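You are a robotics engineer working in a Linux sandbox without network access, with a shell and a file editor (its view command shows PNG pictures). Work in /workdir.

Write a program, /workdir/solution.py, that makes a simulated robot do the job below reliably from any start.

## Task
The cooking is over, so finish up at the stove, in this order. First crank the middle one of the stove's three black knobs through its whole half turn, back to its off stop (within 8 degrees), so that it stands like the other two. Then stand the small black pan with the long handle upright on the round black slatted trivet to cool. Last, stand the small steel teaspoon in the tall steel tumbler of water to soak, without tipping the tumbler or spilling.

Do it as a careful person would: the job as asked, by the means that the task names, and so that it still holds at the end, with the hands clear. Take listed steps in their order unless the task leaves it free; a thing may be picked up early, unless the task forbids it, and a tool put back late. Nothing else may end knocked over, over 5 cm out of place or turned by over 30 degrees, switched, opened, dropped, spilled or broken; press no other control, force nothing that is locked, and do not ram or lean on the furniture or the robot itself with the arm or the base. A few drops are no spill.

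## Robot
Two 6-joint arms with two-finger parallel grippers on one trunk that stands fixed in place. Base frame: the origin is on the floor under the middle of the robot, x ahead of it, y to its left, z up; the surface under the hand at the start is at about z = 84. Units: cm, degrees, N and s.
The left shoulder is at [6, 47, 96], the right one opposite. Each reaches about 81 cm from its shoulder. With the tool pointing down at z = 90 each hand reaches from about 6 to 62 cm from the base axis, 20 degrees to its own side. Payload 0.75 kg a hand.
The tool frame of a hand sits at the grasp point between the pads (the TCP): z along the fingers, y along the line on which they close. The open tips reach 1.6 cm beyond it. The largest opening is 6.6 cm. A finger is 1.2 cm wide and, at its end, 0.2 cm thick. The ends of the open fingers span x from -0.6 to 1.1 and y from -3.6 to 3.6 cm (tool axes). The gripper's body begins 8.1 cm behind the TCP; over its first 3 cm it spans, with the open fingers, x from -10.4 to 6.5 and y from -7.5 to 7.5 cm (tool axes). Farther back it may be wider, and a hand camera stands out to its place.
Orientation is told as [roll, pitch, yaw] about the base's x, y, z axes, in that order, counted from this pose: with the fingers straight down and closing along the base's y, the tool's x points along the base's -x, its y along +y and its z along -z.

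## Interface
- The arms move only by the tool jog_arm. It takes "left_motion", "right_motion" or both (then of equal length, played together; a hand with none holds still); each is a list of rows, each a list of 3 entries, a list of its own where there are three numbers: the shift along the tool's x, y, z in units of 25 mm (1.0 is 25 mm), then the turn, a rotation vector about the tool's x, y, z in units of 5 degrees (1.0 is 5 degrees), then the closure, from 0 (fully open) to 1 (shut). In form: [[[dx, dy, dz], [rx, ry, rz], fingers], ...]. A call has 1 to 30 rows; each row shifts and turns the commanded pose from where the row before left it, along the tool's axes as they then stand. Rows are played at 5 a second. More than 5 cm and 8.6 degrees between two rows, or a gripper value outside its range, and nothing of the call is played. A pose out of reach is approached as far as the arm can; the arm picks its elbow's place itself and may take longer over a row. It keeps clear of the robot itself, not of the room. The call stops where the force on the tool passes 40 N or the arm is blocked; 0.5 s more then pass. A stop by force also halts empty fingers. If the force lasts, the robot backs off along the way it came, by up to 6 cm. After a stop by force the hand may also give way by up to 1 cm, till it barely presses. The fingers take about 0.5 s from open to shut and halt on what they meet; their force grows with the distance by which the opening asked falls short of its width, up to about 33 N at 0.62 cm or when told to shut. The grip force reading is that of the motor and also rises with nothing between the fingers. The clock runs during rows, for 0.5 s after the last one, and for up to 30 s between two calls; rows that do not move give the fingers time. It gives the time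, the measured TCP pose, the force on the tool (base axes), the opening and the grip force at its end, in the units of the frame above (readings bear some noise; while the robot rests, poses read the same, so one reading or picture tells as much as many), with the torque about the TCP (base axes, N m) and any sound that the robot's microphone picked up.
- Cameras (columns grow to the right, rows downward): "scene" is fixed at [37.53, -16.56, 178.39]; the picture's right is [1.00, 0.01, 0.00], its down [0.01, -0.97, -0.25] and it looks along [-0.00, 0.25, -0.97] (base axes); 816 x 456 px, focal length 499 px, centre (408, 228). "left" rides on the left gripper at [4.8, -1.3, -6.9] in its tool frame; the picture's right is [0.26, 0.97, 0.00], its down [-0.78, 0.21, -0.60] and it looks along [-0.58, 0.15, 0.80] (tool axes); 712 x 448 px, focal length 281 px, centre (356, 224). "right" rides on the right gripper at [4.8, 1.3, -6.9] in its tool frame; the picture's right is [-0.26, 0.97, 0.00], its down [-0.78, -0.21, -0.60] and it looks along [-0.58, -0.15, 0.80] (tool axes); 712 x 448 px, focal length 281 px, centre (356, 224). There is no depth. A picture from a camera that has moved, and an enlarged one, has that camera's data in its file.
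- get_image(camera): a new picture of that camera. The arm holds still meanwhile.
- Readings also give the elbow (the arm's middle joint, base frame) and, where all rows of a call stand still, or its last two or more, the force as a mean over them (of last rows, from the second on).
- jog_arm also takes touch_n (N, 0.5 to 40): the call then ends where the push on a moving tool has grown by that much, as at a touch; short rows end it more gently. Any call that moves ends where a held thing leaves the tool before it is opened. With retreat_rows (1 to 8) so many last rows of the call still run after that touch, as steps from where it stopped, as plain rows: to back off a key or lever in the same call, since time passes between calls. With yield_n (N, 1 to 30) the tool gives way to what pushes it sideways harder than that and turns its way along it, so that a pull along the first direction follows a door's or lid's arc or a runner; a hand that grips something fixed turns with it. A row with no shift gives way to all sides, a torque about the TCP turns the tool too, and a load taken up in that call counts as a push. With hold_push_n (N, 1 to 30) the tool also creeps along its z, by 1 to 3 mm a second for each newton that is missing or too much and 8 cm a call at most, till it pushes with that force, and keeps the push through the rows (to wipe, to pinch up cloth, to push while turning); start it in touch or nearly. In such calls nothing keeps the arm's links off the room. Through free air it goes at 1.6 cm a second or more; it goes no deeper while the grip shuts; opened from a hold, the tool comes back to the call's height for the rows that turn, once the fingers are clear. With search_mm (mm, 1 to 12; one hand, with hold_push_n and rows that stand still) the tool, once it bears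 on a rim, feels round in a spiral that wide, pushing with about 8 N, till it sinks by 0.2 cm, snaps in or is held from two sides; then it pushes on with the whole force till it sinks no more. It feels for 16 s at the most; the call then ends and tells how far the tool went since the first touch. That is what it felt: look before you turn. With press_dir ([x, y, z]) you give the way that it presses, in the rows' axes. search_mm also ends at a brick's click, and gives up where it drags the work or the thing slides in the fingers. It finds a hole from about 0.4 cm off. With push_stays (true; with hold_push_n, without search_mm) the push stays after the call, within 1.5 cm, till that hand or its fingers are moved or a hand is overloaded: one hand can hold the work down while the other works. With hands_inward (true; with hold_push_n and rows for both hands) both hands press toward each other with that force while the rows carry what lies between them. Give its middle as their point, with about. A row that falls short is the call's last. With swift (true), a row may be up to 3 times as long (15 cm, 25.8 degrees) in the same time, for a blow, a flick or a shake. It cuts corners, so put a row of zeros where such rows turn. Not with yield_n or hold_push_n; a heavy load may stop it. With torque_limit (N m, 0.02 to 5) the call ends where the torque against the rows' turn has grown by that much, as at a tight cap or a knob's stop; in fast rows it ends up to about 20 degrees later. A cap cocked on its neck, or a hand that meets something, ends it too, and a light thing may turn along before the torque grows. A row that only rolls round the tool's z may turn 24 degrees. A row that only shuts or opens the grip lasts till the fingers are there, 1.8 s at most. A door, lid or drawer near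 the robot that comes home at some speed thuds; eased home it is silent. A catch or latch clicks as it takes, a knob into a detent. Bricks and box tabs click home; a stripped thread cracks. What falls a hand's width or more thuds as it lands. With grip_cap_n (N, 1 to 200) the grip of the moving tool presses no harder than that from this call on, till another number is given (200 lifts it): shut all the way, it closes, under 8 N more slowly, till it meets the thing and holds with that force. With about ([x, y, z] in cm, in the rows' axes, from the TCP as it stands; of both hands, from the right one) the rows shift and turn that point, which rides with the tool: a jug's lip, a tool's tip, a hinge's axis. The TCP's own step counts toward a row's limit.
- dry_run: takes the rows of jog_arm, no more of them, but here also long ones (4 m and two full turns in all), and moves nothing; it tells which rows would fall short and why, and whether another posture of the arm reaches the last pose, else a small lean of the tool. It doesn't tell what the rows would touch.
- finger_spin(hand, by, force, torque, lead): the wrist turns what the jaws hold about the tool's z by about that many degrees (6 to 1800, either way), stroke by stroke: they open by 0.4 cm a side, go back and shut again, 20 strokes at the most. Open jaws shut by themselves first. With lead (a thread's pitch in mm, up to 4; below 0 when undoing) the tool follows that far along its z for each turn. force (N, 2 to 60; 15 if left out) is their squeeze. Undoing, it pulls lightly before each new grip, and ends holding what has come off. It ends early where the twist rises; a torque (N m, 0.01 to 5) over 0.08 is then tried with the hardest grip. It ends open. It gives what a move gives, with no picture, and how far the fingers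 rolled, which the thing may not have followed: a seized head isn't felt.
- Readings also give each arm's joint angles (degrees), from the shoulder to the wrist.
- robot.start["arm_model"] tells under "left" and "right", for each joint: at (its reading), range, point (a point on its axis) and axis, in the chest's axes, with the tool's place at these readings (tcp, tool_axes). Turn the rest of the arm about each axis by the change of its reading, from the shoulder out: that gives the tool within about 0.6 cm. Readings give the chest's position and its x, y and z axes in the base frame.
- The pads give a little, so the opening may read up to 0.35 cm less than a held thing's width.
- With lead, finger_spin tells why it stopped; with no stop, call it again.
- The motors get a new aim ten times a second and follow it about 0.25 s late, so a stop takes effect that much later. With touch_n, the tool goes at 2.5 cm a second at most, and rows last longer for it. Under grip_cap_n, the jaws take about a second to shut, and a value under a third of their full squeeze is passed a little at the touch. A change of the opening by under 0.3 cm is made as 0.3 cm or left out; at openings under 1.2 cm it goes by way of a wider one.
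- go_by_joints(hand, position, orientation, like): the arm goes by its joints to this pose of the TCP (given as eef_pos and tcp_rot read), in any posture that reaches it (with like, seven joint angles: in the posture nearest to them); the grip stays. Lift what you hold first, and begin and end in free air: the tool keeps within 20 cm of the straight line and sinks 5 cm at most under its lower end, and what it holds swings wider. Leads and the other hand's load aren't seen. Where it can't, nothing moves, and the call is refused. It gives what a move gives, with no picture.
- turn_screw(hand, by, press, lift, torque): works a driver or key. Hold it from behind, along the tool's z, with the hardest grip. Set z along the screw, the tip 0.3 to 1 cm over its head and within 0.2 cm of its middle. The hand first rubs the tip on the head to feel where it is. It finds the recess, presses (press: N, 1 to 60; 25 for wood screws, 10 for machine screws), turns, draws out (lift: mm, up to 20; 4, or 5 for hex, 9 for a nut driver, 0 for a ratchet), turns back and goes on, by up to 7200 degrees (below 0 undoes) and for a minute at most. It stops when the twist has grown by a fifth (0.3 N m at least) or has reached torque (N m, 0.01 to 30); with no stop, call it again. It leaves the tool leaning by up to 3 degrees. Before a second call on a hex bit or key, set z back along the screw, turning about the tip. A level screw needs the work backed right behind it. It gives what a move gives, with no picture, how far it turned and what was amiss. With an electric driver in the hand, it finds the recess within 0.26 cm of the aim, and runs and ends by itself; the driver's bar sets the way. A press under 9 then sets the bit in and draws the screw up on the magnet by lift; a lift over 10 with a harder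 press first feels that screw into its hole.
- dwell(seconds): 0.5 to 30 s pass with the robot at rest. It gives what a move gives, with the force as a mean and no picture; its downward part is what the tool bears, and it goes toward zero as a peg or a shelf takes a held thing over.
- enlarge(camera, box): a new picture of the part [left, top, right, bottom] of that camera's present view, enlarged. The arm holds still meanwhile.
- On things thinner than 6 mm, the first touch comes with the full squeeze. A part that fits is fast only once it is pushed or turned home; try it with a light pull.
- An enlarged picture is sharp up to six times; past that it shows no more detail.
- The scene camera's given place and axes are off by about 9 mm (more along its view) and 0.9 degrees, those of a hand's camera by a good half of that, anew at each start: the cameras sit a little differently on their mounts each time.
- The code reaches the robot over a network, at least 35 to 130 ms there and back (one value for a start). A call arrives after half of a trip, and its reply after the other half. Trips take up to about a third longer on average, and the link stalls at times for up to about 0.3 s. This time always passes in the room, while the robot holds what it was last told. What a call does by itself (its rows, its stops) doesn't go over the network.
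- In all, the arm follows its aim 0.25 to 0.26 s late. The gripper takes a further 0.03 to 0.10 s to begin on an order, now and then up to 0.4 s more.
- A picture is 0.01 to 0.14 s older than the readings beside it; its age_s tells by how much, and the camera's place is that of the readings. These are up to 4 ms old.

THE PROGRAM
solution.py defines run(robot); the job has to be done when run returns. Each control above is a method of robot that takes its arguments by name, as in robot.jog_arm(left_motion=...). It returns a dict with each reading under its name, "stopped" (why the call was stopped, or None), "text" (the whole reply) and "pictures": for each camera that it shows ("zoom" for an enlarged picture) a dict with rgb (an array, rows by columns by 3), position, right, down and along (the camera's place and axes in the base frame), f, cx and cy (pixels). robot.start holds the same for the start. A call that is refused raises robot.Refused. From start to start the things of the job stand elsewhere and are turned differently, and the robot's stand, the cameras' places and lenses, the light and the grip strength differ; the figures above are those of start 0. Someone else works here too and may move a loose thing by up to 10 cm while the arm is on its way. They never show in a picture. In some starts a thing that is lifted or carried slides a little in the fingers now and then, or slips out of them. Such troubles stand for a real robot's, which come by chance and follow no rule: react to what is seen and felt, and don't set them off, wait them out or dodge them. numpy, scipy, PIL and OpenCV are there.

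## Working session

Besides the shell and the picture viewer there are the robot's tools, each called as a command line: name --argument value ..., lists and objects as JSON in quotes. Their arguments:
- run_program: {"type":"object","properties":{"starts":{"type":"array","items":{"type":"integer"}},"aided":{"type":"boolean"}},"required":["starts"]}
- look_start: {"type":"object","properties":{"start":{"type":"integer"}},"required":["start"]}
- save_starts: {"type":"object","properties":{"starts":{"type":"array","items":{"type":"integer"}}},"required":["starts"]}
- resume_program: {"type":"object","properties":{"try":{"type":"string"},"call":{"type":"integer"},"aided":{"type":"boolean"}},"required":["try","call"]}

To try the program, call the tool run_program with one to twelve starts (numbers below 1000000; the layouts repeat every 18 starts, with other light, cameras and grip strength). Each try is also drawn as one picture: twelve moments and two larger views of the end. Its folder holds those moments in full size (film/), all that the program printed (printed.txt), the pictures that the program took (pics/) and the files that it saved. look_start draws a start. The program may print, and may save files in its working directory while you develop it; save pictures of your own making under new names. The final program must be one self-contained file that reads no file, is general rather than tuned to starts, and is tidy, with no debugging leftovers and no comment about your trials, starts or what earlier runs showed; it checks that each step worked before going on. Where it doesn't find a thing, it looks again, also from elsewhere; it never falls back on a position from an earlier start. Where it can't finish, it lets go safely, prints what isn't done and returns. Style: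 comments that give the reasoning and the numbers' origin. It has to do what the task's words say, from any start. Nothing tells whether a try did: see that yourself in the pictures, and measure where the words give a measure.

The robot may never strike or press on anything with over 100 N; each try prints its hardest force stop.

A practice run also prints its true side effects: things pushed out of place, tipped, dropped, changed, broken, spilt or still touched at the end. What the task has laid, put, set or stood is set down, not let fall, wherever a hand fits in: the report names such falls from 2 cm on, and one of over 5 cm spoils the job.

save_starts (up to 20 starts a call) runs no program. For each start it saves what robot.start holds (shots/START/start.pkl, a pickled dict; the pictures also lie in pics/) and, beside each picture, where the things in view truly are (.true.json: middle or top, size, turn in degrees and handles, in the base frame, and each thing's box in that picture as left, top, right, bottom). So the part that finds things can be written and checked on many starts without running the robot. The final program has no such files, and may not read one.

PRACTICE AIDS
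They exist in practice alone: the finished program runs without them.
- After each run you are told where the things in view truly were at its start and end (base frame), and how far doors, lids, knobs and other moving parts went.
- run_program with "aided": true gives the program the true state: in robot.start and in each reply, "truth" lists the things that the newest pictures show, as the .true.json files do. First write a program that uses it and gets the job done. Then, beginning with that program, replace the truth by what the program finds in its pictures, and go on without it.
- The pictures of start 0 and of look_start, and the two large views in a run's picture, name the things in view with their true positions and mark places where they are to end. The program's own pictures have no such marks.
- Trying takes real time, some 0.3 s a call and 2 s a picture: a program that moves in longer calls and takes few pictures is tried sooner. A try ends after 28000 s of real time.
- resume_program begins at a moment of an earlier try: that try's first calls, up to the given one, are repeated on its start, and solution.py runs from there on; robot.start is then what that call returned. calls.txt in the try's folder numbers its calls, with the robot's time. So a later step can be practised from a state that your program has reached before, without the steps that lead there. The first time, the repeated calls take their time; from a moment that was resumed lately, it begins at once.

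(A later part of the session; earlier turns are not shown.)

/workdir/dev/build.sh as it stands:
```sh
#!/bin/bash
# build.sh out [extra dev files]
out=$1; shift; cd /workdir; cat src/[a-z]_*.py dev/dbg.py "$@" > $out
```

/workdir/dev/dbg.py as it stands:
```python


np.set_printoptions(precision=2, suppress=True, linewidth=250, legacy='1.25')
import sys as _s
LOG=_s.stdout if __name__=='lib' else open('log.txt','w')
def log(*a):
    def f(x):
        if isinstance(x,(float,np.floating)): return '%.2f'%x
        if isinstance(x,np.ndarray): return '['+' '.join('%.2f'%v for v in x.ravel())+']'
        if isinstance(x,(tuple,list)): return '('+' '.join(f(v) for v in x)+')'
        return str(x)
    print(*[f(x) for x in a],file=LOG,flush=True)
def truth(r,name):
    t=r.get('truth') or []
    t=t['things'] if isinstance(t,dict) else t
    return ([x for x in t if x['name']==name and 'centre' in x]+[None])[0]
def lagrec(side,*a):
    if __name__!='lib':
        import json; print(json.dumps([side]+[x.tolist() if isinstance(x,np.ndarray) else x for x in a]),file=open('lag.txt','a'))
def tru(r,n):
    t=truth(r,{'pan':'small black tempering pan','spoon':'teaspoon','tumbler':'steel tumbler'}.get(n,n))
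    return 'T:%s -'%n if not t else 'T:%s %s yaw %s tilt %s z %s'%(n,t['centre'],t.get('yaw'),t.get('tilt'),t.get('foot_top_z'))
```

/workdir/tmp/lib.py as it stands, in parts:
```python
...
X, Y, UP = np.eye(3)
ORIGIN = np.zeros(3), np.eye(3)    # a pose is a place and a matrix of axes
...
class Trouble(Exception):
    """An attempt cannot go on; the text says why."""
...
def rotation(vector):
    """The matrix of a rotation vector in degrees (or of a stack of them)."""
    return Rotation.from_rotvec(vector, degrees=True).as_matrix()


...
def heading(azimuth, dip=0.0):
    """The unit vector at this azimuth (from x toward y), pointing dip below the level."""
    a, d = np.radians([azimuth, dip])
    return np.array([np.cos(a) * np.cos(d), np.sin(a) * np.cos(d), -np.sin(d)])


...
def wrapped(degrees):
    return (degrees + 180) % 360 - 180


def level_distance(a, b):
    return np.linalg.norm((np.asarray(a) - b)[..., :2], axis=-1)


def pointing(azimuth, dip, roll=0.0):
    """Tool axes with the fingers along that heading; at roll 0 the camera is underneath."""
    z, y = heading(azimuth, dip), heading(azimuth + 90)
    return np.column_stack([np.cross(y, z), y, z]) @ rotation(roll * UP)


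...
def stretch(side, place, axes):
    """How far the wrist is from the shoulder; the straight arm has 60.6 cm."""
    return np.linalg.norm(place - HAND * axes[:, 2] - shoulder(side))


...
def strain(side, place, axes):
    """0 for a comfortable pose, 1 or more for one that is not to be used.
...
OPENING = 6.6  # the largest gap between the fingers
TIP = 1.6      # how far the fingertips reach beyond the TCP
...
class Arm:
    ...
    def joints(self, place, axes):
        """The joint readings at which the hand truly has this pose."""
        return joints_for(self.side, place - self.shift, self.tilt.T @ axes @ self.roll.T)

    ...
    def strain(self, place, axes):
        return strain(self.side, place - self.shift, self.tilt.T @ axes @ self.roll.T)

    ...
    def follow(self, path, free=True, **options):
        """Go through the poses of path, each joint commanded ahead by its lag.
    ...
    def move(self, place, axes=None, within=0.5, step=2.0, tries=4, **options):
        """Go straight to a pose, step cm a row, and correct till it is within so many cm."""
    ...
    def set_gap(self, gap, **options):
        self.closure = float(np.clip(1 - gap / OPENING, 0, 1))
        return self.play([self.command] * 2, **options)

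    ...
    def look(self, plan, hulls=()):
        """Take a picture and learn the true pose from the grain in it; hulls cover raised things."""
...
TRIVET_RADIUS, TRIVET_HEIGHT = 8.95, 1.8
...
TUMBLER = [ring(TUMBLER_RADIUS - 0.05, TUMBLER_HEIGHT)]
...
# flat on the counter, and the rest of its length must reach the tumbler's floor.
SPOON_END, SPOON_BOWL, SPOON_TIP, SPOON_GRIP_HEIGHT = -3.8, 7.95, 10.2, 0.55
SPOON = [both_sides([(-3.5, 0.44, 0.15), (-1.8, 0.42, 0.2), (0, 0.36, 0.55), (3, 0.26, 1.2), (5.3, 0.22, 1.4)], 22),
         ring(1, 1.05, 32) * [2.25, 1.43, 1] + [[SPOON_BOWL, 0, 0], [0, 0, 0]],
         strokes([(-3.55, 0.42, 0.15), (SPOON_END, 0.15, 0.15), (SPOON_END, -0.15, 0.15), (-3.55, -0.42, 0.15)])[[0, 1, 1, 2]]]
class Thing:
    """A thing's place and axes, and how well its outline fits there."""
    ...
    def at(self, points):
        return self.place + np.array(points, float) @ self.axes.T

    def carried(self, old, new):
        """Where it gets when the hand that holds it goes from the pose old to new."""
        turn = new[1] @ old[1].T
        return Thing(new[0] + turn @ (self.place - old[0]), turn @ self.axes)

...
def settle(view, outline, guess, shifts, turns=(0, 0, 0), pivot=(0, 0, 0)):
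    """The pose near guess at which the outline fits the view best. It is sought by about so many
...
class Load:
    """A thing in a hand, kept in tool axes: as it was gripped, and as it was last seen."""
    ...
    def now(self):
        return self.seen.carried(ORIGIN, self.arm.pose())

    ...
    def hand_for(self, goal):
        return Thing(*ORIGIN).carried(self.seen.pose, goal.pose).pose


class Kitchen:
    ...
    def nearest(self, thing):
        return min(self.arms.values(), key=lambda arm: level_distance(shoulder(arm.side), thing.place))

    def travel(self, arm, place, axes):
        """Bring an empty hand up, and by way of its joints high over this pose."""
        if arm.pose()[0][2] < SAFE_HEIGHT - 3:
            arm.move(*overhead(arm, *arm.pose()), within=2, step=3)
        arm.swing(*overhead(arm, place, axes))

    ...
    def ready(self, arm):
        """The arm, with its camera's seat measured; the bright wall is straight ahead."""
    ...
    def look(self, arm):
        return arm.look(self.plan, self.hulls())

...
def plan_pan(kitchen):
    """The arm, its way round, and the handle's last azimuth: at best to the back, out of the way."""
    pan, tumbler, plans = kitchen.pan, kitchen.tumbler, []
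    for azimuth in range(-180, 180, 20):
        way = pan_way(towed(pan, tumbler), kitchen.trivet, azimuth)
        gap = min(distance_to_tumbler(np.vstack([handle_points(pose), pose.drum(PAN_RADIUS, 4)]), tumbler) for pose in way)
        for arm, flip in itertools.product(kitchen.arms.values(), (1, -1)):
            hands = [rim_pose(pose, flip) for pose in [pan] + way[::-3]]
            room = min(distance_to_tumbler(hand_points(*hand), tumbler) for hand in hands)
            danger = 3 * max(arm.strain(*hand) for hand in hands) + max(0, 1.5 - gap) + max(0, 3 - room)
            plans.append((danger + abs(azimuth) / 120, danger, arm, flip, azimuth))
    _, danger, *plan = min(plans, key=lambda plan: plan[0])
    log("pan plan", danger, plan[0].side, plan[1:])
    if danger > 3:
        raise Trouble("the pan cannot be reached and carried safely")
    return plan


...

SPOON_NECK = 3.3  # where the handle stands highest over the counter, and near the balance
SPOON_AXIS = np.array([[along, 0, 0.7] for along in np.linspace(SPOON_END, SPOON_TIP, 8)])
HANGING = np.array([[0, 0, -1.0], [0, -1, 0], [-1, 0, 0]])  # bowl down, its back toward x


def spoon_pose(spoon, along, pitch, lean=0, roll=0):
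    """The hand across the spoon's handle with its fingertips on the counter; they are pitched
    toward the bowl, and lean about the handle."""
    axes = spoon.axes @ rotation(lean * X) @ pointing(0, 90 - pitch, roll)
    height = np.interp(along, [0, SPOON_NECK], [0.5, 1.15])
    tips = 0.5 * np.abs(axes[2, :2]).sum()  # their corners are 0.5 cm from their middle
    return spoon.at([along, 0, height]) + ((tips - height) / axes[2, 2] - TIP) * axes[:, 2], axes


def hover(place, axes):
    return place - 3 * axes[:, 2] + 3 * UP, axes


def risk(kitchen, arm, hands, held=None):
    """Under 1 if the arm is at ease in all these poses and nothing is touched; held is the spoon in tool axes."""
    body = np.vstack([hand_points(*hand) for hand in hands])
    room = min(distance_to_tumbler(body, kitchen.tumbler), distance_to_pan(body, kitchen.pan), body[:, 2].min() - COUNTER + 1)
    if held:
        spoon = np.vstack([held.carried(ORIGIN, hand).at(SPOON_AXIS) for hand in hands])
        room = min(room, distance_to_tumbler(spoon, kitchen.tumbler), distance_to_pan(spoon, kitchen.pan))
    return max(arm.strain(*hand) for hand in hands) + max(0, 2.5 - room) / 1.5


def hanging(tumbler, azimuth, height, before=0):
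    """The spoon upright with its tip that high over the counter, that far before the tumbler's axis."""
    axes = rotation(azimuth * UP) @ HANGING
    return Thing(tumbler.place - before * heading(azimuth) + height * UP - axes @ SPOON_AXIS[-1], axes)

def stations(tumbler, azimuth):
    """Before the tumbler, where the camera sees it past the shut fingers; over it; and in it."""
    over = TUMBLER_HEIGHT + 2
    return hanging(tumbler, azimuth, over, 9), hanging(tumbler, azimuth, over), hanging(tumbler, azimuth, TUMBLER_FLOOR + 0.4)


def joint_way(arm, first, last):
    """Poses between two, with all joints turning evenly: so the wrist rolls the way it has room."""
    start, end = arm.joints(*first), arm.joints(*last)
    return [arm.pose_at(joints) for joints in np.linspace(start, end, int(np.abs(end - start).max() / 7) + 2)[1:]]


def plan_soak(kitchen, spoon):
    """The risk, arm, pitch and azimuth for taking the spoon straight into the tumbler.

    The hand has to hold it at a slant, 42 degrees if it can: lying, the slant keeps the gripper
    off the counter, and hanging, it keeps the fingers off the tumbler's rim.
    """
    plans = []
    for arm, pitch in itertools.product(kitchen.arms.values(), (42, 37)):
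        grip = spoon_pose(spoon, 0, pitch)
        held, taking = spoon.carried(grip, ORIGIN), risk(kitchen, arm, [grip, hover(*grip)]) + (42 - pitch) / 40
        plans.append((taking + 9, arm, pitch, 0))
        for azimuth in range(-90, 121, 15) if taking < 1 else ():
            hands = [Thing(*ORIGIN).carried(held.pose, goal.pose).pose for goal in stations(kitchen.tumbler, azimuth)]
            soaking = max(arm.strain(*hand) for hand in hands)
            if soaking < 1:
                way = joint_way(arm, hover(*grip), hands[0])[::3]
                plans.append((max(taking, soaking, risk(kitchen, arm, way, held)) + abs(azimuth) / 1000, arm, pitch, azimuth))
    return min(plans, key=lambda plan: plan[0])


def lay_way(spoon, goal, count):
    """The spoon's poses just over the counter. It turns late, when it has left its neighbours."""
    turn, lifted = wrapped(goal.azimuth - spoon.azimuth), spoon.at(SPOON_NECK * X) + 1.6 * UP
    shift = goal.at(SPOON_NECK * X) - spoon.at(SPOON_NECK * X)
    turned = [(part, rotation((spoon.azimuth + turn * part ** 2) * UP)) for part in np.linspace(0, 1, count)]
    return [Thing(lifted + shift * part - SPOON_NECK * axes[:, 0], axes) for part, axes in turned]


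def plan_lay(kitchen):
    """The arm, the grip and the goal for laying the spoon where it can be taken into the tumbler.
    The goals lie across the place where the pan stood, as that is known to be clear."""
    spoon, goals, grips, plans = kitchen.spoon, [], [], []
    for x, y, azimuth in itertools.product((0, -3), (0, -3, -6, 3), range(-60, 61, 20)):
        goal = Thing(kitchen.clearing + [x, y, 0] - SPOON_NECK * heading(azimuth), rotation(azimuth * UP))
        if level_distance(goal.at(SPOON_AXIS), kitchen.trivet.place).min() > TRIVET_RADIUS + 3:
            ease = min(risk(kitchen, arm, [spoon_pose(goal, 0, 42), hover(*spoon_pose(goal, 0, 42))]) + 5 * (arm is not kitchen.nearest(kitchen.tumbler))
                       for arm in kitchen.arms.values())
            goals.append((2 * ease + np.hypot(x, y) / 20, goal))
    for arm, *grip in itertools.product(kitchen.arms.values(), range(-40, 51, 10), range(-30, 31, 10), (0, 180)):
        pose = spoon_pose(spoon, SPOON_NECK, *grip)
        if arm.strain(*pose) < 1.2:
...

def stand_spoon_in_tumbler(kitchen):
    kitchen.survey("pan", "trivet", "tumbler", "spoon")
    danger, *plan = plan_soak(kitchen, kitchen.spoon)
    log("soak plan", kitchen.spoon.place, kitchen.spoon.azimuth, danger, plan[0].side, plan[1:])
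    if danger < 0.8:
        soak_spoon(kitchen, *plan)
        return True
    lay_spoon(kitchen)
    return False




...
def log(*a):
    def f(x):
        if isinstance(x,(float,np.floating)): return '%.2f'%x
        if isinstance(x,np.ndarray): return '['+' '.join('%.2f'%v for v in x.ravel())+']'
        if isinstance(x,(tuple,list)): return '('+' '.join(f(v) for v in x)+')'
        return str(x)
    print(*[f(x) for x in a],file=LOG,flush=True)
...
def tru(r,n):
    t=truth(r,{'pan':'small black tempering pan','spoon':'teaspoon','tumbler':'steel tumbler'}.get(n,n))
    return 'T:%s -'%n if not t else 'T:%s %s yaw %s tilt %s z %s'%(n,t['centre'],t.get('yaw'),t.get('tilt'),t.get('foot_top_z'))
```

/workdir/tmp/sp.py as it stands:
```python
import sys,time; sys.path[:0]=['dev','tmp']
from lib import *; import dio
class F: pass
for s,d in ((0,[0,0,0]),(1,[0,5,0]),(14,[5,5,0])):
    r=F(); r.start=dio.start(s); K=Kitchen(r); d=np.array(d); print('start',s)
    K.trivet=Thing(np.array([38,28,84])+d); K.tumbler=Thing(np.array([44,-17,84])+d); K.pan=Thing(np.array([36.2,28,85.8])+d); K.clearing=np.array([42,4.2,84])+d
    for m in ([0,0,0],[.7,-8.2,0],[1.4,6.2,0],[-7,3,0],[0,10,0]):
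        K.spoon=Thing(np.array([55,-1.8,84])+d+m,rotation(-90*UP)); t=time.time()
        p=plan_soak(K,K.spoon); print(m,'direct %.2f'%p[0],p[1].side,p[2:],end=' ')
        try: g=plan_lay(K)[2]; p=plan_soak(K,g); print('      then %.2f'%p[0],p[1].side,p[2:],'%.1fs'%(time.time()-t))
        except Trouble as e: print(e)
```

```bash
cd /workdir && python3 - <<'E'
s=open('src/j_spoon.py').read()
a,b=s.index('SPOON_NECK ='),s.index('def hover')
s=s[:a]+'''SPOON_AXIS = np.array([[along, 0, 0.7] for along in np.linspace(SPOON_END, SPOON_TIP, 8)])
HANGING = np.array([[0, 0, -1.0], [0, -1, 0], [-1, 0, 0]])  # bowl down, its back toward x
HANDLE_HEIGHTS = {-1: 0.33, 0: 0.5, 3.3: 1.15, 5: 1.3}       # over the counter, at so many cm toward the bowl


class Pinch:
    """A way to take the lying spoon by the edges of its handle, with the fingertips on the counter.

    The fingers are pitched toward the bowl, lean about the handle, and are rolled by 0 or 180.
    Set askew, they turn the spoon into line as they shut.
    """

    def __init__(self, along, pitch, lean=0, roll=0, skew=0):
        self.along, self.skew, height = along, skew, HANDLE_HEIGHTS[along]
        axes = rotation(lean * X) @ pointing(0, 90 - pitch, roll)
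        tips = 0.5 * np.abs(axes[2, :2]).sum()  # the height of the shut tips' middle, 0.5 cm from their corners
        self.hand = Thing([along, 0, height] + ((tips - height) / axes[2, 2] - TIP) * axes[:, 2], axes)
        self.held = Thing(*ORIGIN).carried(self.hand.pose, ORIGIN)
        # Leaning lifts one tip, which may then miss a low handle; a skew sweeps the bowl about.
        self.doubt = ((0.15 + 0.8 * abs(axes[2, 1])) / height) ** 2 + (skew / 45) ** 2 + (pitch / 110) ** 2
        self.name = along, pitch, lean, roll, skew

    def in_line(self, spoon):
        axes = spoon.axes @ rotation(self.skew * UP)
        return Thing(spoon.at(self.along * X) - self.along * axes[:, 0], axes)

    def pose(self, spoon):
        return self.hand.carried(ORIGIN, spoon.pose).pose


'''+s[b:]
a,b=s.index('def plan_soak'),s.index('def stand_spoon_in_tumbler')
s=s[:a]+'''def plan_soak(kitchen, spoon):
    """The risk, arm, pinch and azimuth for taking the spoon straight into the tumbler.

    The hand holds it at a slant of 42 degrees: while it lies, that keeps the gripper off the
    counter, and when it hangs, it keeps the fingers off the tumbler's rim.
    """
    arm, pinch = kitchen.nearest(kitchen.tumbler), Pinch(0, 42)
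    grip = pinch.pose(spoon)
    taking, plans = risk(kitchen, arm, [grip, hover(*grip)]), [(2, 0)]
    for azimuth in sorted(range(-90, 91, 15), key=abs) if taking < 1 else ():
        hands = [pinch.pose(goal) for goal in stations(kitchen.tumbler, azimuth)]
        soaking = max(arm.strain(*hand) for hand in hands)
        if soaking < min(plans)[0]:
            plans.append((max(taking, soaking, risk(kitchen, arm, joint_way(arm, hover(*grip), hands[0])[::3], pinch.held)), azimuth))
    danger, azimuth = min(plans, key=lambda plan: plan[0])
    return danger, arm, pinch, azimuth


def lay_way(spoon, goal, lift, count):
    """The spoon's poses on its way over the counter. It turns late, when it has left its neighbours."""
    turn = wrapped(goal.azimuth - spoon.azimuth)
    return [Thing(spoon.place + (goal.place - spoon.place) * part + lift * UP, rotation((spoon.azimuth + turn * part ** 2) * UP))
            for part in np.linspace(0, 1, count)]


def lay_goals(kitchen):
    """Places for the spoon with their drawbacks, across the spot where the pan stood, as that is
    known to be clear. One that only gets it out of a corner means laying it once more."""
    goals = []
    for azimuth in range(-180, 180, 20):
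        options = []
        for shift in itertools.product((0, -3), (0, -3, 3), (0,)):
            goal = Thing(kitchen.clearing + shift - SPOON_MIDDLE * heading(azimuth), rotation(azimuth * UP))
            if level_distance(goal.at(SPOON_AXIS), kitchen.trivet.place).min() > TRIVET_RADIUS + 2:
                options.append((min(2 * plan_soak(kitchen, goal)[0], 1.5) + np.linalg.norm(shift) / 20, goal))
        goals += sorted(options, key=lambda option: option[0])[:1]
    return goals


def plan_lay(kitchen):
    """The arm, pinch, goal and lift for laying the spoon where it can be taken into the tumbler.
    It goes 1.6 cm over the counter, unless the hand has to pass over the tumbler."""
    pinches = [Pinch(*way) for way in itertools.product(HANDLE_HEIGHTS, (-50, -40, -20, 0, 20, 30, 40, 50),
                                                        range(-30, 31, 10), (0, 180), (0, 20, -20, 40, -40))]
    ways = sorted(((drawback + (lift > 2), goal, lift) for drawback, goal in lay_goals(kitchen) for lift in (1.6, 10)), key=lambda way: way[0])
    least, plan = 6, None
    for pinch, arm in itertools.product(sorted(pinches, key=lambda pinch: pinch.doubt), kitchen.arms.values()):
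        spoon = pinch.in_line(kitchen.spoon)
        grip = pinch.pose(spoon)
        if pinch.doubt > least or stretch(arm.side, *grip) > 60.5:
            continue
        taking = risk(kitchen, arm, [grip, hover(*grip)])
        for drawback, goal, lift in ways:
            if taking > 1 or pinch.doubt + 1.5 * taking + drawback > least:
                break
            hands = [pinch.pose(pose) for pose in lay_way(spoon, goal, lift, 7) + [goal]]
            if np.abs(np.diff([arm.joints(*hand) for hand in hands], axis=0)).max() < 180:  # no joint meets its limit
                laying = max(taking, risk(kitchen, arm, hands + [hover(*hands[-1])], pinch.held))
                if laying < 1 and pinch.doubt + 1.5 * laying + drawback < least:
                    least, plan = pinch.doubt + 1.5 * laying + drawback, (arm, pinch, goal, lift)
                    note = laying
    if not plan:
        raise Trouble("the spoon cannot be reached safely")
    log("lay plan", least, note, plan[0].side, plan[1].name, plan[2].place, plan[2].azimuth, plan[3])
    return plan


def take_spoon(kitchen, arm, pinch):
    kitchen.travel(kitchen.ready(arm), *hover(*pinch.pose(pinch.in_line(kitchen.spoon))))
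    arm.set_gap(OPENING)
    for above in (3, 0):  # the last look is from close by, since someone may move the spoon
        place, axes = hover(*pinch.pose(pinch.in_line(kitchen.spoon)))
        arm.move(place + above * UP, axes)
        seen = settle(kitchen.look(arm), SPOON, kitchen.spoon, (0.5, 0.5, 0), (0, 0, 3), SPOON_MIDDLE * X)
        log("see spoon", seen.fit, seen.place - kitchen.spoon.place, seen.azimuth, tru(arm.reply, "spoon"))
        if seen.fit < 0.5:
            raise Trouble("the spoon is no longer where it was seen")
        kitchen.spoon = seen
    place, axes = pinch.pose(pinch.in_line(seen))
    arm.set_gap(2.4 + abs(pinch.skew) / 40)
    arm.move(place + 1.8 * UP, axes, within=0.25, step=1)
    for gap in (1.3, 0):  # the soft arm rests on the counter, and follows as leaning tips shut and rise
        arm.move(place - 0.4 * UP, axes, step=0.4, tries=1, free=False)
        arm.set_gap(gap, grip_cap_n=200)
    log("spoon gripped", arm.gap, arm.pose()[0] - place, tru(arm.reading, "spoon"))
    if not 0.15 < arm.gap < 1.2:
        arm.set_gap(2.4)
        raise Trouble("the fingers did not get the spoon's handle")


def lay_spoon(kitchen):
    arm, pinch, goal, lift = plan_lay(kitchen)
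    take_spoon(kitchen, arm, pinch)
    spoon = pinch.in_line(kitchen.spoon)
    count = int(max(level_distance(spoon.place, goal.place) / 1.5, abs(wrapped(goal.azimuth - spoon.azimuth)) / 4)) + 2
    way = [pinch.pose(pose) for pose in lay_way(spoon, goal, lift, count)]
    arm.move(*way[0], step=0.8)
    log("lifted", arm.gap, tru(arm.reading, "spoon"))
    arm.follow(way[1:])
    kitchen.look(arm)
    log("carried", arm.gap, tru(arm.reply, "spoon"))
    place, axes = pinch.pose(goal)
    arm.move(place - 0.2 * UP, axes, step=0.6, tries=1, free=False)
    log("laid", arm.gap, tru(arm.reading, "spoon"))
    arm.set_gap(2.4)
    arm.move(*hover(*arm.pose()), step=1, tries=1)
    log("left", tru(arm.reading, "spoon"))


def soak_spoon(kitchen, arm, pinch, azimuth):
    other = kitchen.arms["left"]
    take_spoon(kitchen, arm, pinch)
    load = Load(arm, pinch.held.carried(ORIGIN, arm.pose()))
    kitchen.look(arm); log("DATA grip", tru(arm.reply, "spoon"))
    arm.move(*hover(*arm.pose()), step=0.8, tries=1)
    kitchen.look(arm); log("DATA lifted", arm.gap, load.now().at([3.2, 0, .7]), tru(arm.reply, "spoon"))
    arm.follow(joint_way(arm, arm.pose(), load.hand_for(stations(kitchen.tumbler, azimuth)[0])))
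    pose = kitchen.tumbler.place + [4, 24, 18], pointing(-100, 50)
    kitchen.travel(other, *pose); other.move(*pose); other.set_gap(6.6); kitchen.look(other)
    for k in range(3):
        arm.move(*load.hand_for(stations(kitchen.tumbler, azimuth)[k]), within=0.3, step=1.0 if k < 2 else 0.7, tries=3 if k < 2 else 1, free=k < 2)
        view = kitchen.look(arm)
        if k == 0:
            seen = settle(view, TUMBLER, kitchen.tumbler, (0.6, 0.6, 0)); log("see tumbler", seen.fit, seen.place - kitchen.tumbler.place)
            if seen.fit > 0.5: kitchen.tumbler = seen
        kitchen.look(other)
        log("DATA station", k, arm.gap, load.now().at([3.2, 0, .7]) - kitchen.tumbler.place, tru(other.reply, "spoon"), tru(other.reply, "tumbler"))
    arm.set_gap(3.5)
    place, axes = arm.pose()
    arm.move(place - 6 * axes[:, 2] + 2 * UP, step=0.8, tries=1)
    arm.set_gap(6.6); kitchen.look(arm); kitchen.look(other)
    log("DATA end", tru(other.reply, "spoon"), tru(other.reply, "tumbler"))


'''+s[b:]
s=s.replace("plan[0].side, plan[1:])\n    if danger < 0.8","plan[0].side, plan[2])\n    if danger < 0.8")
open('src/j_spoon.py','w').write(s)
s=open('src/f_things.py').read()
s=s.replace("SPOON_END, SPOON_BOWL, SPOON_TIP, SPOON_GRIP_HEIGHT = -3.8, 7.95, 10.2, 0.55","SPOON_END, SPOON_MIDDLE, SPOON_BOWL, SPOON_TIP = -3.8, 3.2, 7.95, 10.2")
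open('src/f_things.py','w').write(s)
s=open('tmp/sp.py').read()
s=s.replace("[-7,3,0],[0,10,0]","[-7,3,0],[0,-10,0],[0,-6,0]").replace("p[1].side,p[2:]","p[3]")
open('tmp/sp.py','w').write(s)
E
dev/build.sh tmp/lib.py; python3 tmp/sp.py
```

```text
start 0
[0, 0, 0] direct 2.00 0 lay plan 1.15 0.41 left (-1 40 0 0 20) [38.99 3.11 84.00] 20.00 1.60
      then 0.00 0 1.3s
[0.7, -8.2, 0] direct 2.00 0 lay plan 2.48 0.85 left (-1 50 0 0 40) [38.80 4.20 84.00] 0.00 1.60
      then 0.00 0 3.3s
[1.4, 6.2, 0] direct 2.00 0 lay plan 0.75 0.24 left (3.30 40 10 0 20) [38.80 4.20 84.00] 0.00 1.60
      then 0.00 0 1.2s
[-7, 3, 0] direct 2.00 0 lay plan 0.28 0.00 left (-1 30 0 0 0) [38.80 4.20 84.00] 0.00 1.60
      then 0.00 0 1.1s
[0, -10, 0] direct 2.00 0 lay plan 3.37 0.33 right (5 -40 10 180 20) [44.45 6.26 84.00] -140.00 10
      then 2.00 0 4.0s
[0, -6, 0] direct 2.00 0 lay plan 2.18 0.73 left (0 50 0 0 40) [38.99 3.11 84.00] 20.00 1.60
      then 0.00 0 1.7s
start 1
[0, 0, 0] direct 2.00 0 lay plan 0.76 0.25 left (3.30 40 10 0 20) [38.99 8.11 84.00] 20.00 1.60
      then 0.00 0 1.0s
[0.7, -8.2, 0] direct 2.00 0 lay plan 1.89 0.56 left (0 40 20 0 20) [38.99 8.11 84.00] 20.00 1.60
      then 0.00 0 2.2s
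[1.4, 6.2, 0] direct 2.00 0 lay plan 0.36 0.00 left (0 30 0 0 20) [38.99 8.11 84.00] 20.00 1.60
      then 0.00 0 0.9s
[-7, 3, 0] direct 2.00 0 lay plan 0.09 0.00 left (3.30 30 0 0 0) [38.99 8.11 84.00] 20.00 1.60
      then 0.00 0 0.7s
[0, -10, 0] direct 2.00 0 lay plan 2.40 0.87 left (-1 40 10 0 20) [38.99 8.11 84.00] 20.00 1.60
      then 0.00 0 3.2s
[0, -6, 0] direct 2.00 0 lay plan 1.25 0.39 left (0 40 10 0 20) [38.99 8.11 84.00] 20.00 1.60
      then 0.00 0 1.1s
start 14
[0, 0, 0] direct 2.00 0 lay plan 1.48 0.45 left (0 40 10 0 20) [43.99 5.11 84.00] 20.00 1.60
      then 0.00 0 1.0s
[0.7, -8.2, 0] direct 2.00 0 lay plan 2.50 0.87 left (-1 50 0 0 40) [44.55 7.14 84.00] 40.00 1.60
      then 0.00 0 0.8s
[1.4, 6.2, 0] direct 2.00 0 lay plan 1.20 0.34 left (-1 40 0 0 20) [43.99 5.11 84.00] 20.00 1.60
      then 0.00 0 1.3s
[-7, 3, 0] direct 2.00 0 lay plan 0.51 0.00 left (0 30 0 0 20) [43.99 5.11 84.00] 20.00 1.60
      then 0.00 0 1.2s
[0, -10, 0] direct 2.00 0 the spoon cannot be reached safely
[0, -6, 0] direct 2.00 0 lay plan 2.36 0.85 left (0 50 0 0 40) [44.55 7.14 84.00] 40.00 1.60
      then 0.00 0 1.0s
```

```bash
cd /workdir && ls -la . src dev tmp | head -100 && wc -l src/*.py
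```

```text
.:
total 104
drwxr-xr-x  9 agent agent  4096 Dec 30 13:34 .
drwxr-xr-x 22 root  root   4096 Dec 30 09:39 ..
drwxr-xr-x  2 agent agent  4096 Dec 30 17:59 dev
drwxr-xr-x  2 agent agent  4096 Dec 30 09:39 pics
drwxr-xr-x 41 agent agent  4096 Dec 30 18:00 runs
drwxr-xr-x 20 agent agent  4096 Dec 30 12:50 shots
-rw-r--r--  1 agent agent 57766 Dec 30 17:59 solution.py
drwxr-xr-x  2 agent agent  4096 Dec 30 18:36 src
drwxr-xr-x  3 agent agent  4096 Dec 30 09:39 start0
drwxr-xr-x  2 agent agent  4096 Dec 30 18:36 tmp

dev:
total 88
drwxr-xr-x 2 agent agent 4096 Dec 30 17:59 .
drwxr-xr-x 9 agent agent 4096 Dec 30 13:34 ..
-rw-r--r-- 1 agent agent 2808 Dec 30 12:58 base.py
-rwxr-xr-x 1 agent agent  115 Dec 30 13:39 build.sh
-rw-r--r-- 1 agent agent 1078 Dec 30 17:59 dbg.py
-rw-r--r-- 1 agent agent 1556 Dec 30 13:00 dio.py
-rw-r--r-- 1 agent agent 1612 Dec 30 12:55 e1.py
-rw-r--r-- 1 agent agent  988 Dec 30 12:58 e2.py
-rw-r--r-- 1 agent agent 1234 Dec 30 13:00 e3.py
-rw-r--r-- 1 agent agent 3564 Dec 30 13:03 e4.py
-rw-r--r-- 1 agent agent 1441 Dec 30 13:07 e5.py
-rw-r--r-- 1 agent agent 2225 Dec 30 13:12 e6.py
-rw-r--r-- 1 agent agent  883 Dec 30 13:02 kin.py
-rw-r--r-- 1 agent agent  618 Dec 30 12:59 mont.py
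-rw-r--r-- 1 agent agent 1732 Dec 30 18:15 replay.py
-rw-r--r-- 1 agent agent  368 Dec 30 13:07 travel.py
-rw-r--r-- 1 agent agent 2584 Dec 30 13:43 x1.py
-rw-r--r-- 1 agent agent  716 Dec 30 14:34 x2.py
-rw-r--r-- 1 agent agent 2058 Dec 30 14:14 x3.py
-rw-r--r-- 1 agent agent  372 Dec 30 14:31 x4.py
-rw-r--r-- 1 agent agent  692 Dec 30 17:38 x5.py
-rw-r--r-- 1 agent agent  169 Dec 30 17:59 x6.py

src:
total 88
drwxr-xr-x 2 agent agent  4096 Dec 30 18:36 .
drwxr-xr-x 9 agent agent  4096 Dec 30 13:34 ..
-rw-r--r-- 1 agent agent  2905 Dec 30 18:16 a_head.py
-rw-r--r-- 1 agent agent  3132 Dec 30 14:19 b_kin.py
-rw-r--r-- 1 agent agent  7509 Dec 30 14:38 c_view.py
-rw-r--r-- 1 agent agent 12053 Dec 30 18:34 d_arm.py
-rw-r--r-- 1 agent agent  4337 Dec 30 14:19 e_knobfind.py
-rw-r--r-- 1 agent agent  7666 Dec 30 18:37 f_things.py
-rw-r--r-- 1 agent agent  6615 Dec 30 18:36 g_kitchen.py
-rw-r--r-- 1 agent agent  5032 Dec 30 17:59 h_knob.py
-rw-r--r-- 1 agent agent  7968 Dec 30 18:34 i_pan.py
-rw-r--r-- 1 agent agent 11099 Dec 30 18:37 j_spoon.py

tmp:
total 20188
drwxr-xr-x 2 agent agent    4096 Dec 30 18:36 .
drwxr-xr-x 9 agent agent    4096 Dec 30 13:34 ..
-rw-r--r-- 1 agent agent     345 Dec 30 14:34 ff.py
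-rw-r--r-- 1 agent agent    1113 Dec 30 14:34 ff2.py
-rw-r--r-- 1 agent agent    3559 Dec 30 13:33 fing.py
-rw-r--r-- 1 agent agent    1044 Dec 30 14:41 ft.py
-rw-r--r-- 1 agent agent     972 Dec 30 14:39 ft2.py
-rw-r--r-- 1 agent agent     555 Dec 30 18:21 ft3.py
-rw-r--r-- 1 agent agent    1043 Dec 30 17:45 hand.py
-rw-r--r-- 1 agent agent     750 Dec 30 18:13 hp.py
-rw-r--r-- 1 agent agent    1268 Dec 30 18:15 hp2.py
-rw-r--r-- 1 agent agent     397 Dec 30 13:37 k.py
-rw-r--r-- 1 agent agent     700 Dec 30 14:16 kt.py
-rw-r--r-- 1 agent agent     617 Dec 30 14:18 kt2.py
-rw-r--r-- 1 agent agent     880 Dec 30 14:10 lag2.py
-rw-r--r-- 1 agent agent    1144 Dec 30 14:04 lagfit.py
-rw-r--r-- 1 agent agent   69394 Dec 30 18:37 lib.py
-rw-r--r-- 1 agent agent   19572 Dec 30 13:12 log3.pkl
-rw-r--r-- 1 agent agent 1572707 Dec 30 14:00 m.png
-rw-r--r-- 1 agent agent 3617637 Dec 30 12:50 m0.png
-rw-r--r-- 1 agent agent 3442208 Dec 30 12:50 m1.png
-rw-r--r-- 1 agent agent 1458363 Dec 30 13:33 m2.png
-rw-r--r-- 1 agent agent 1331731 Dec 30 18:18 o.png
-rw-r--r-- 1 agent agent     257 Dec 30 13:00 o.py
-rw-r--r-- 1 agent agent     528 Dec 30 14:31 ov.py
-rw-r--r-- 1 agent agent     499 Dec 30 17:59 pp.py
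-rw-r--r-- 1 agent agent     584 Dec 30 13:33 r1.py
-rw-r--r-- 1 agent agent    4714 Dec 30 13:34 reg.py
-rw-r--r-- 1 agent agent  479252 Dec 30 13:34 reg000.png
-rw-r--r-- 1 agent agent  331095 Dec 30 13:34 reg020.png
-rw-r--r-- 1 agent agent  320909 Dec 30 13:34 reg022.png
-rw-r--r-- 1 agent agent  317381 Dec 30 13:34 reg024.png
-rw-r--r-- 1 agent agent  453966 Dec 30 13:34 reg028.png
-rw-r--r-- 1 agent agent  378486 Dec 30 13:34 reg032.png
-rw-r--r-- 1 agent agent  345733 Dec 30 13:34 reg038.png
-rw-r--r-- 1 agent agent  336267 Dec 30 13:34 reg040.png
-rw-r--r-- 1 agent agent  336748 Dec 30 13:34 reg044.png
-rw-r--r-- 1 agent agent  343258 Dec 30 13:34 reg047.png
-rw-r--r-- 1 agent agent  352052 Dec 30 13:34 reg049.png
-rw-r--r-- 1 agent agent  350147 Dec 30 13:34 reg058.png
-rw-r--r-- 1 agent agent  380352 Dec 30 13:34 reg060.png
-rw-r--r-- 1 agent agent  431573 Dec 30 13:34 reg066.png
-rw-r--r-- 1 agent agent  370908 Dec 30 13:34 reg069.png
-rw-r--r-- 1 agent agent  357087 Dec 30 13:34 reg075.png
   81 src/a_head.py
   64 src/b_kin.py
  144 src/c_view.py
  212 src/d_arm.py
   76 src/e_knobfind.py
  135 src/f_things.py
  147 src/g_kitchen.py
   93 src/h_knob.py
  157 src/i_pan.py
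  209 src/j_spoon.py
 1318 total
```

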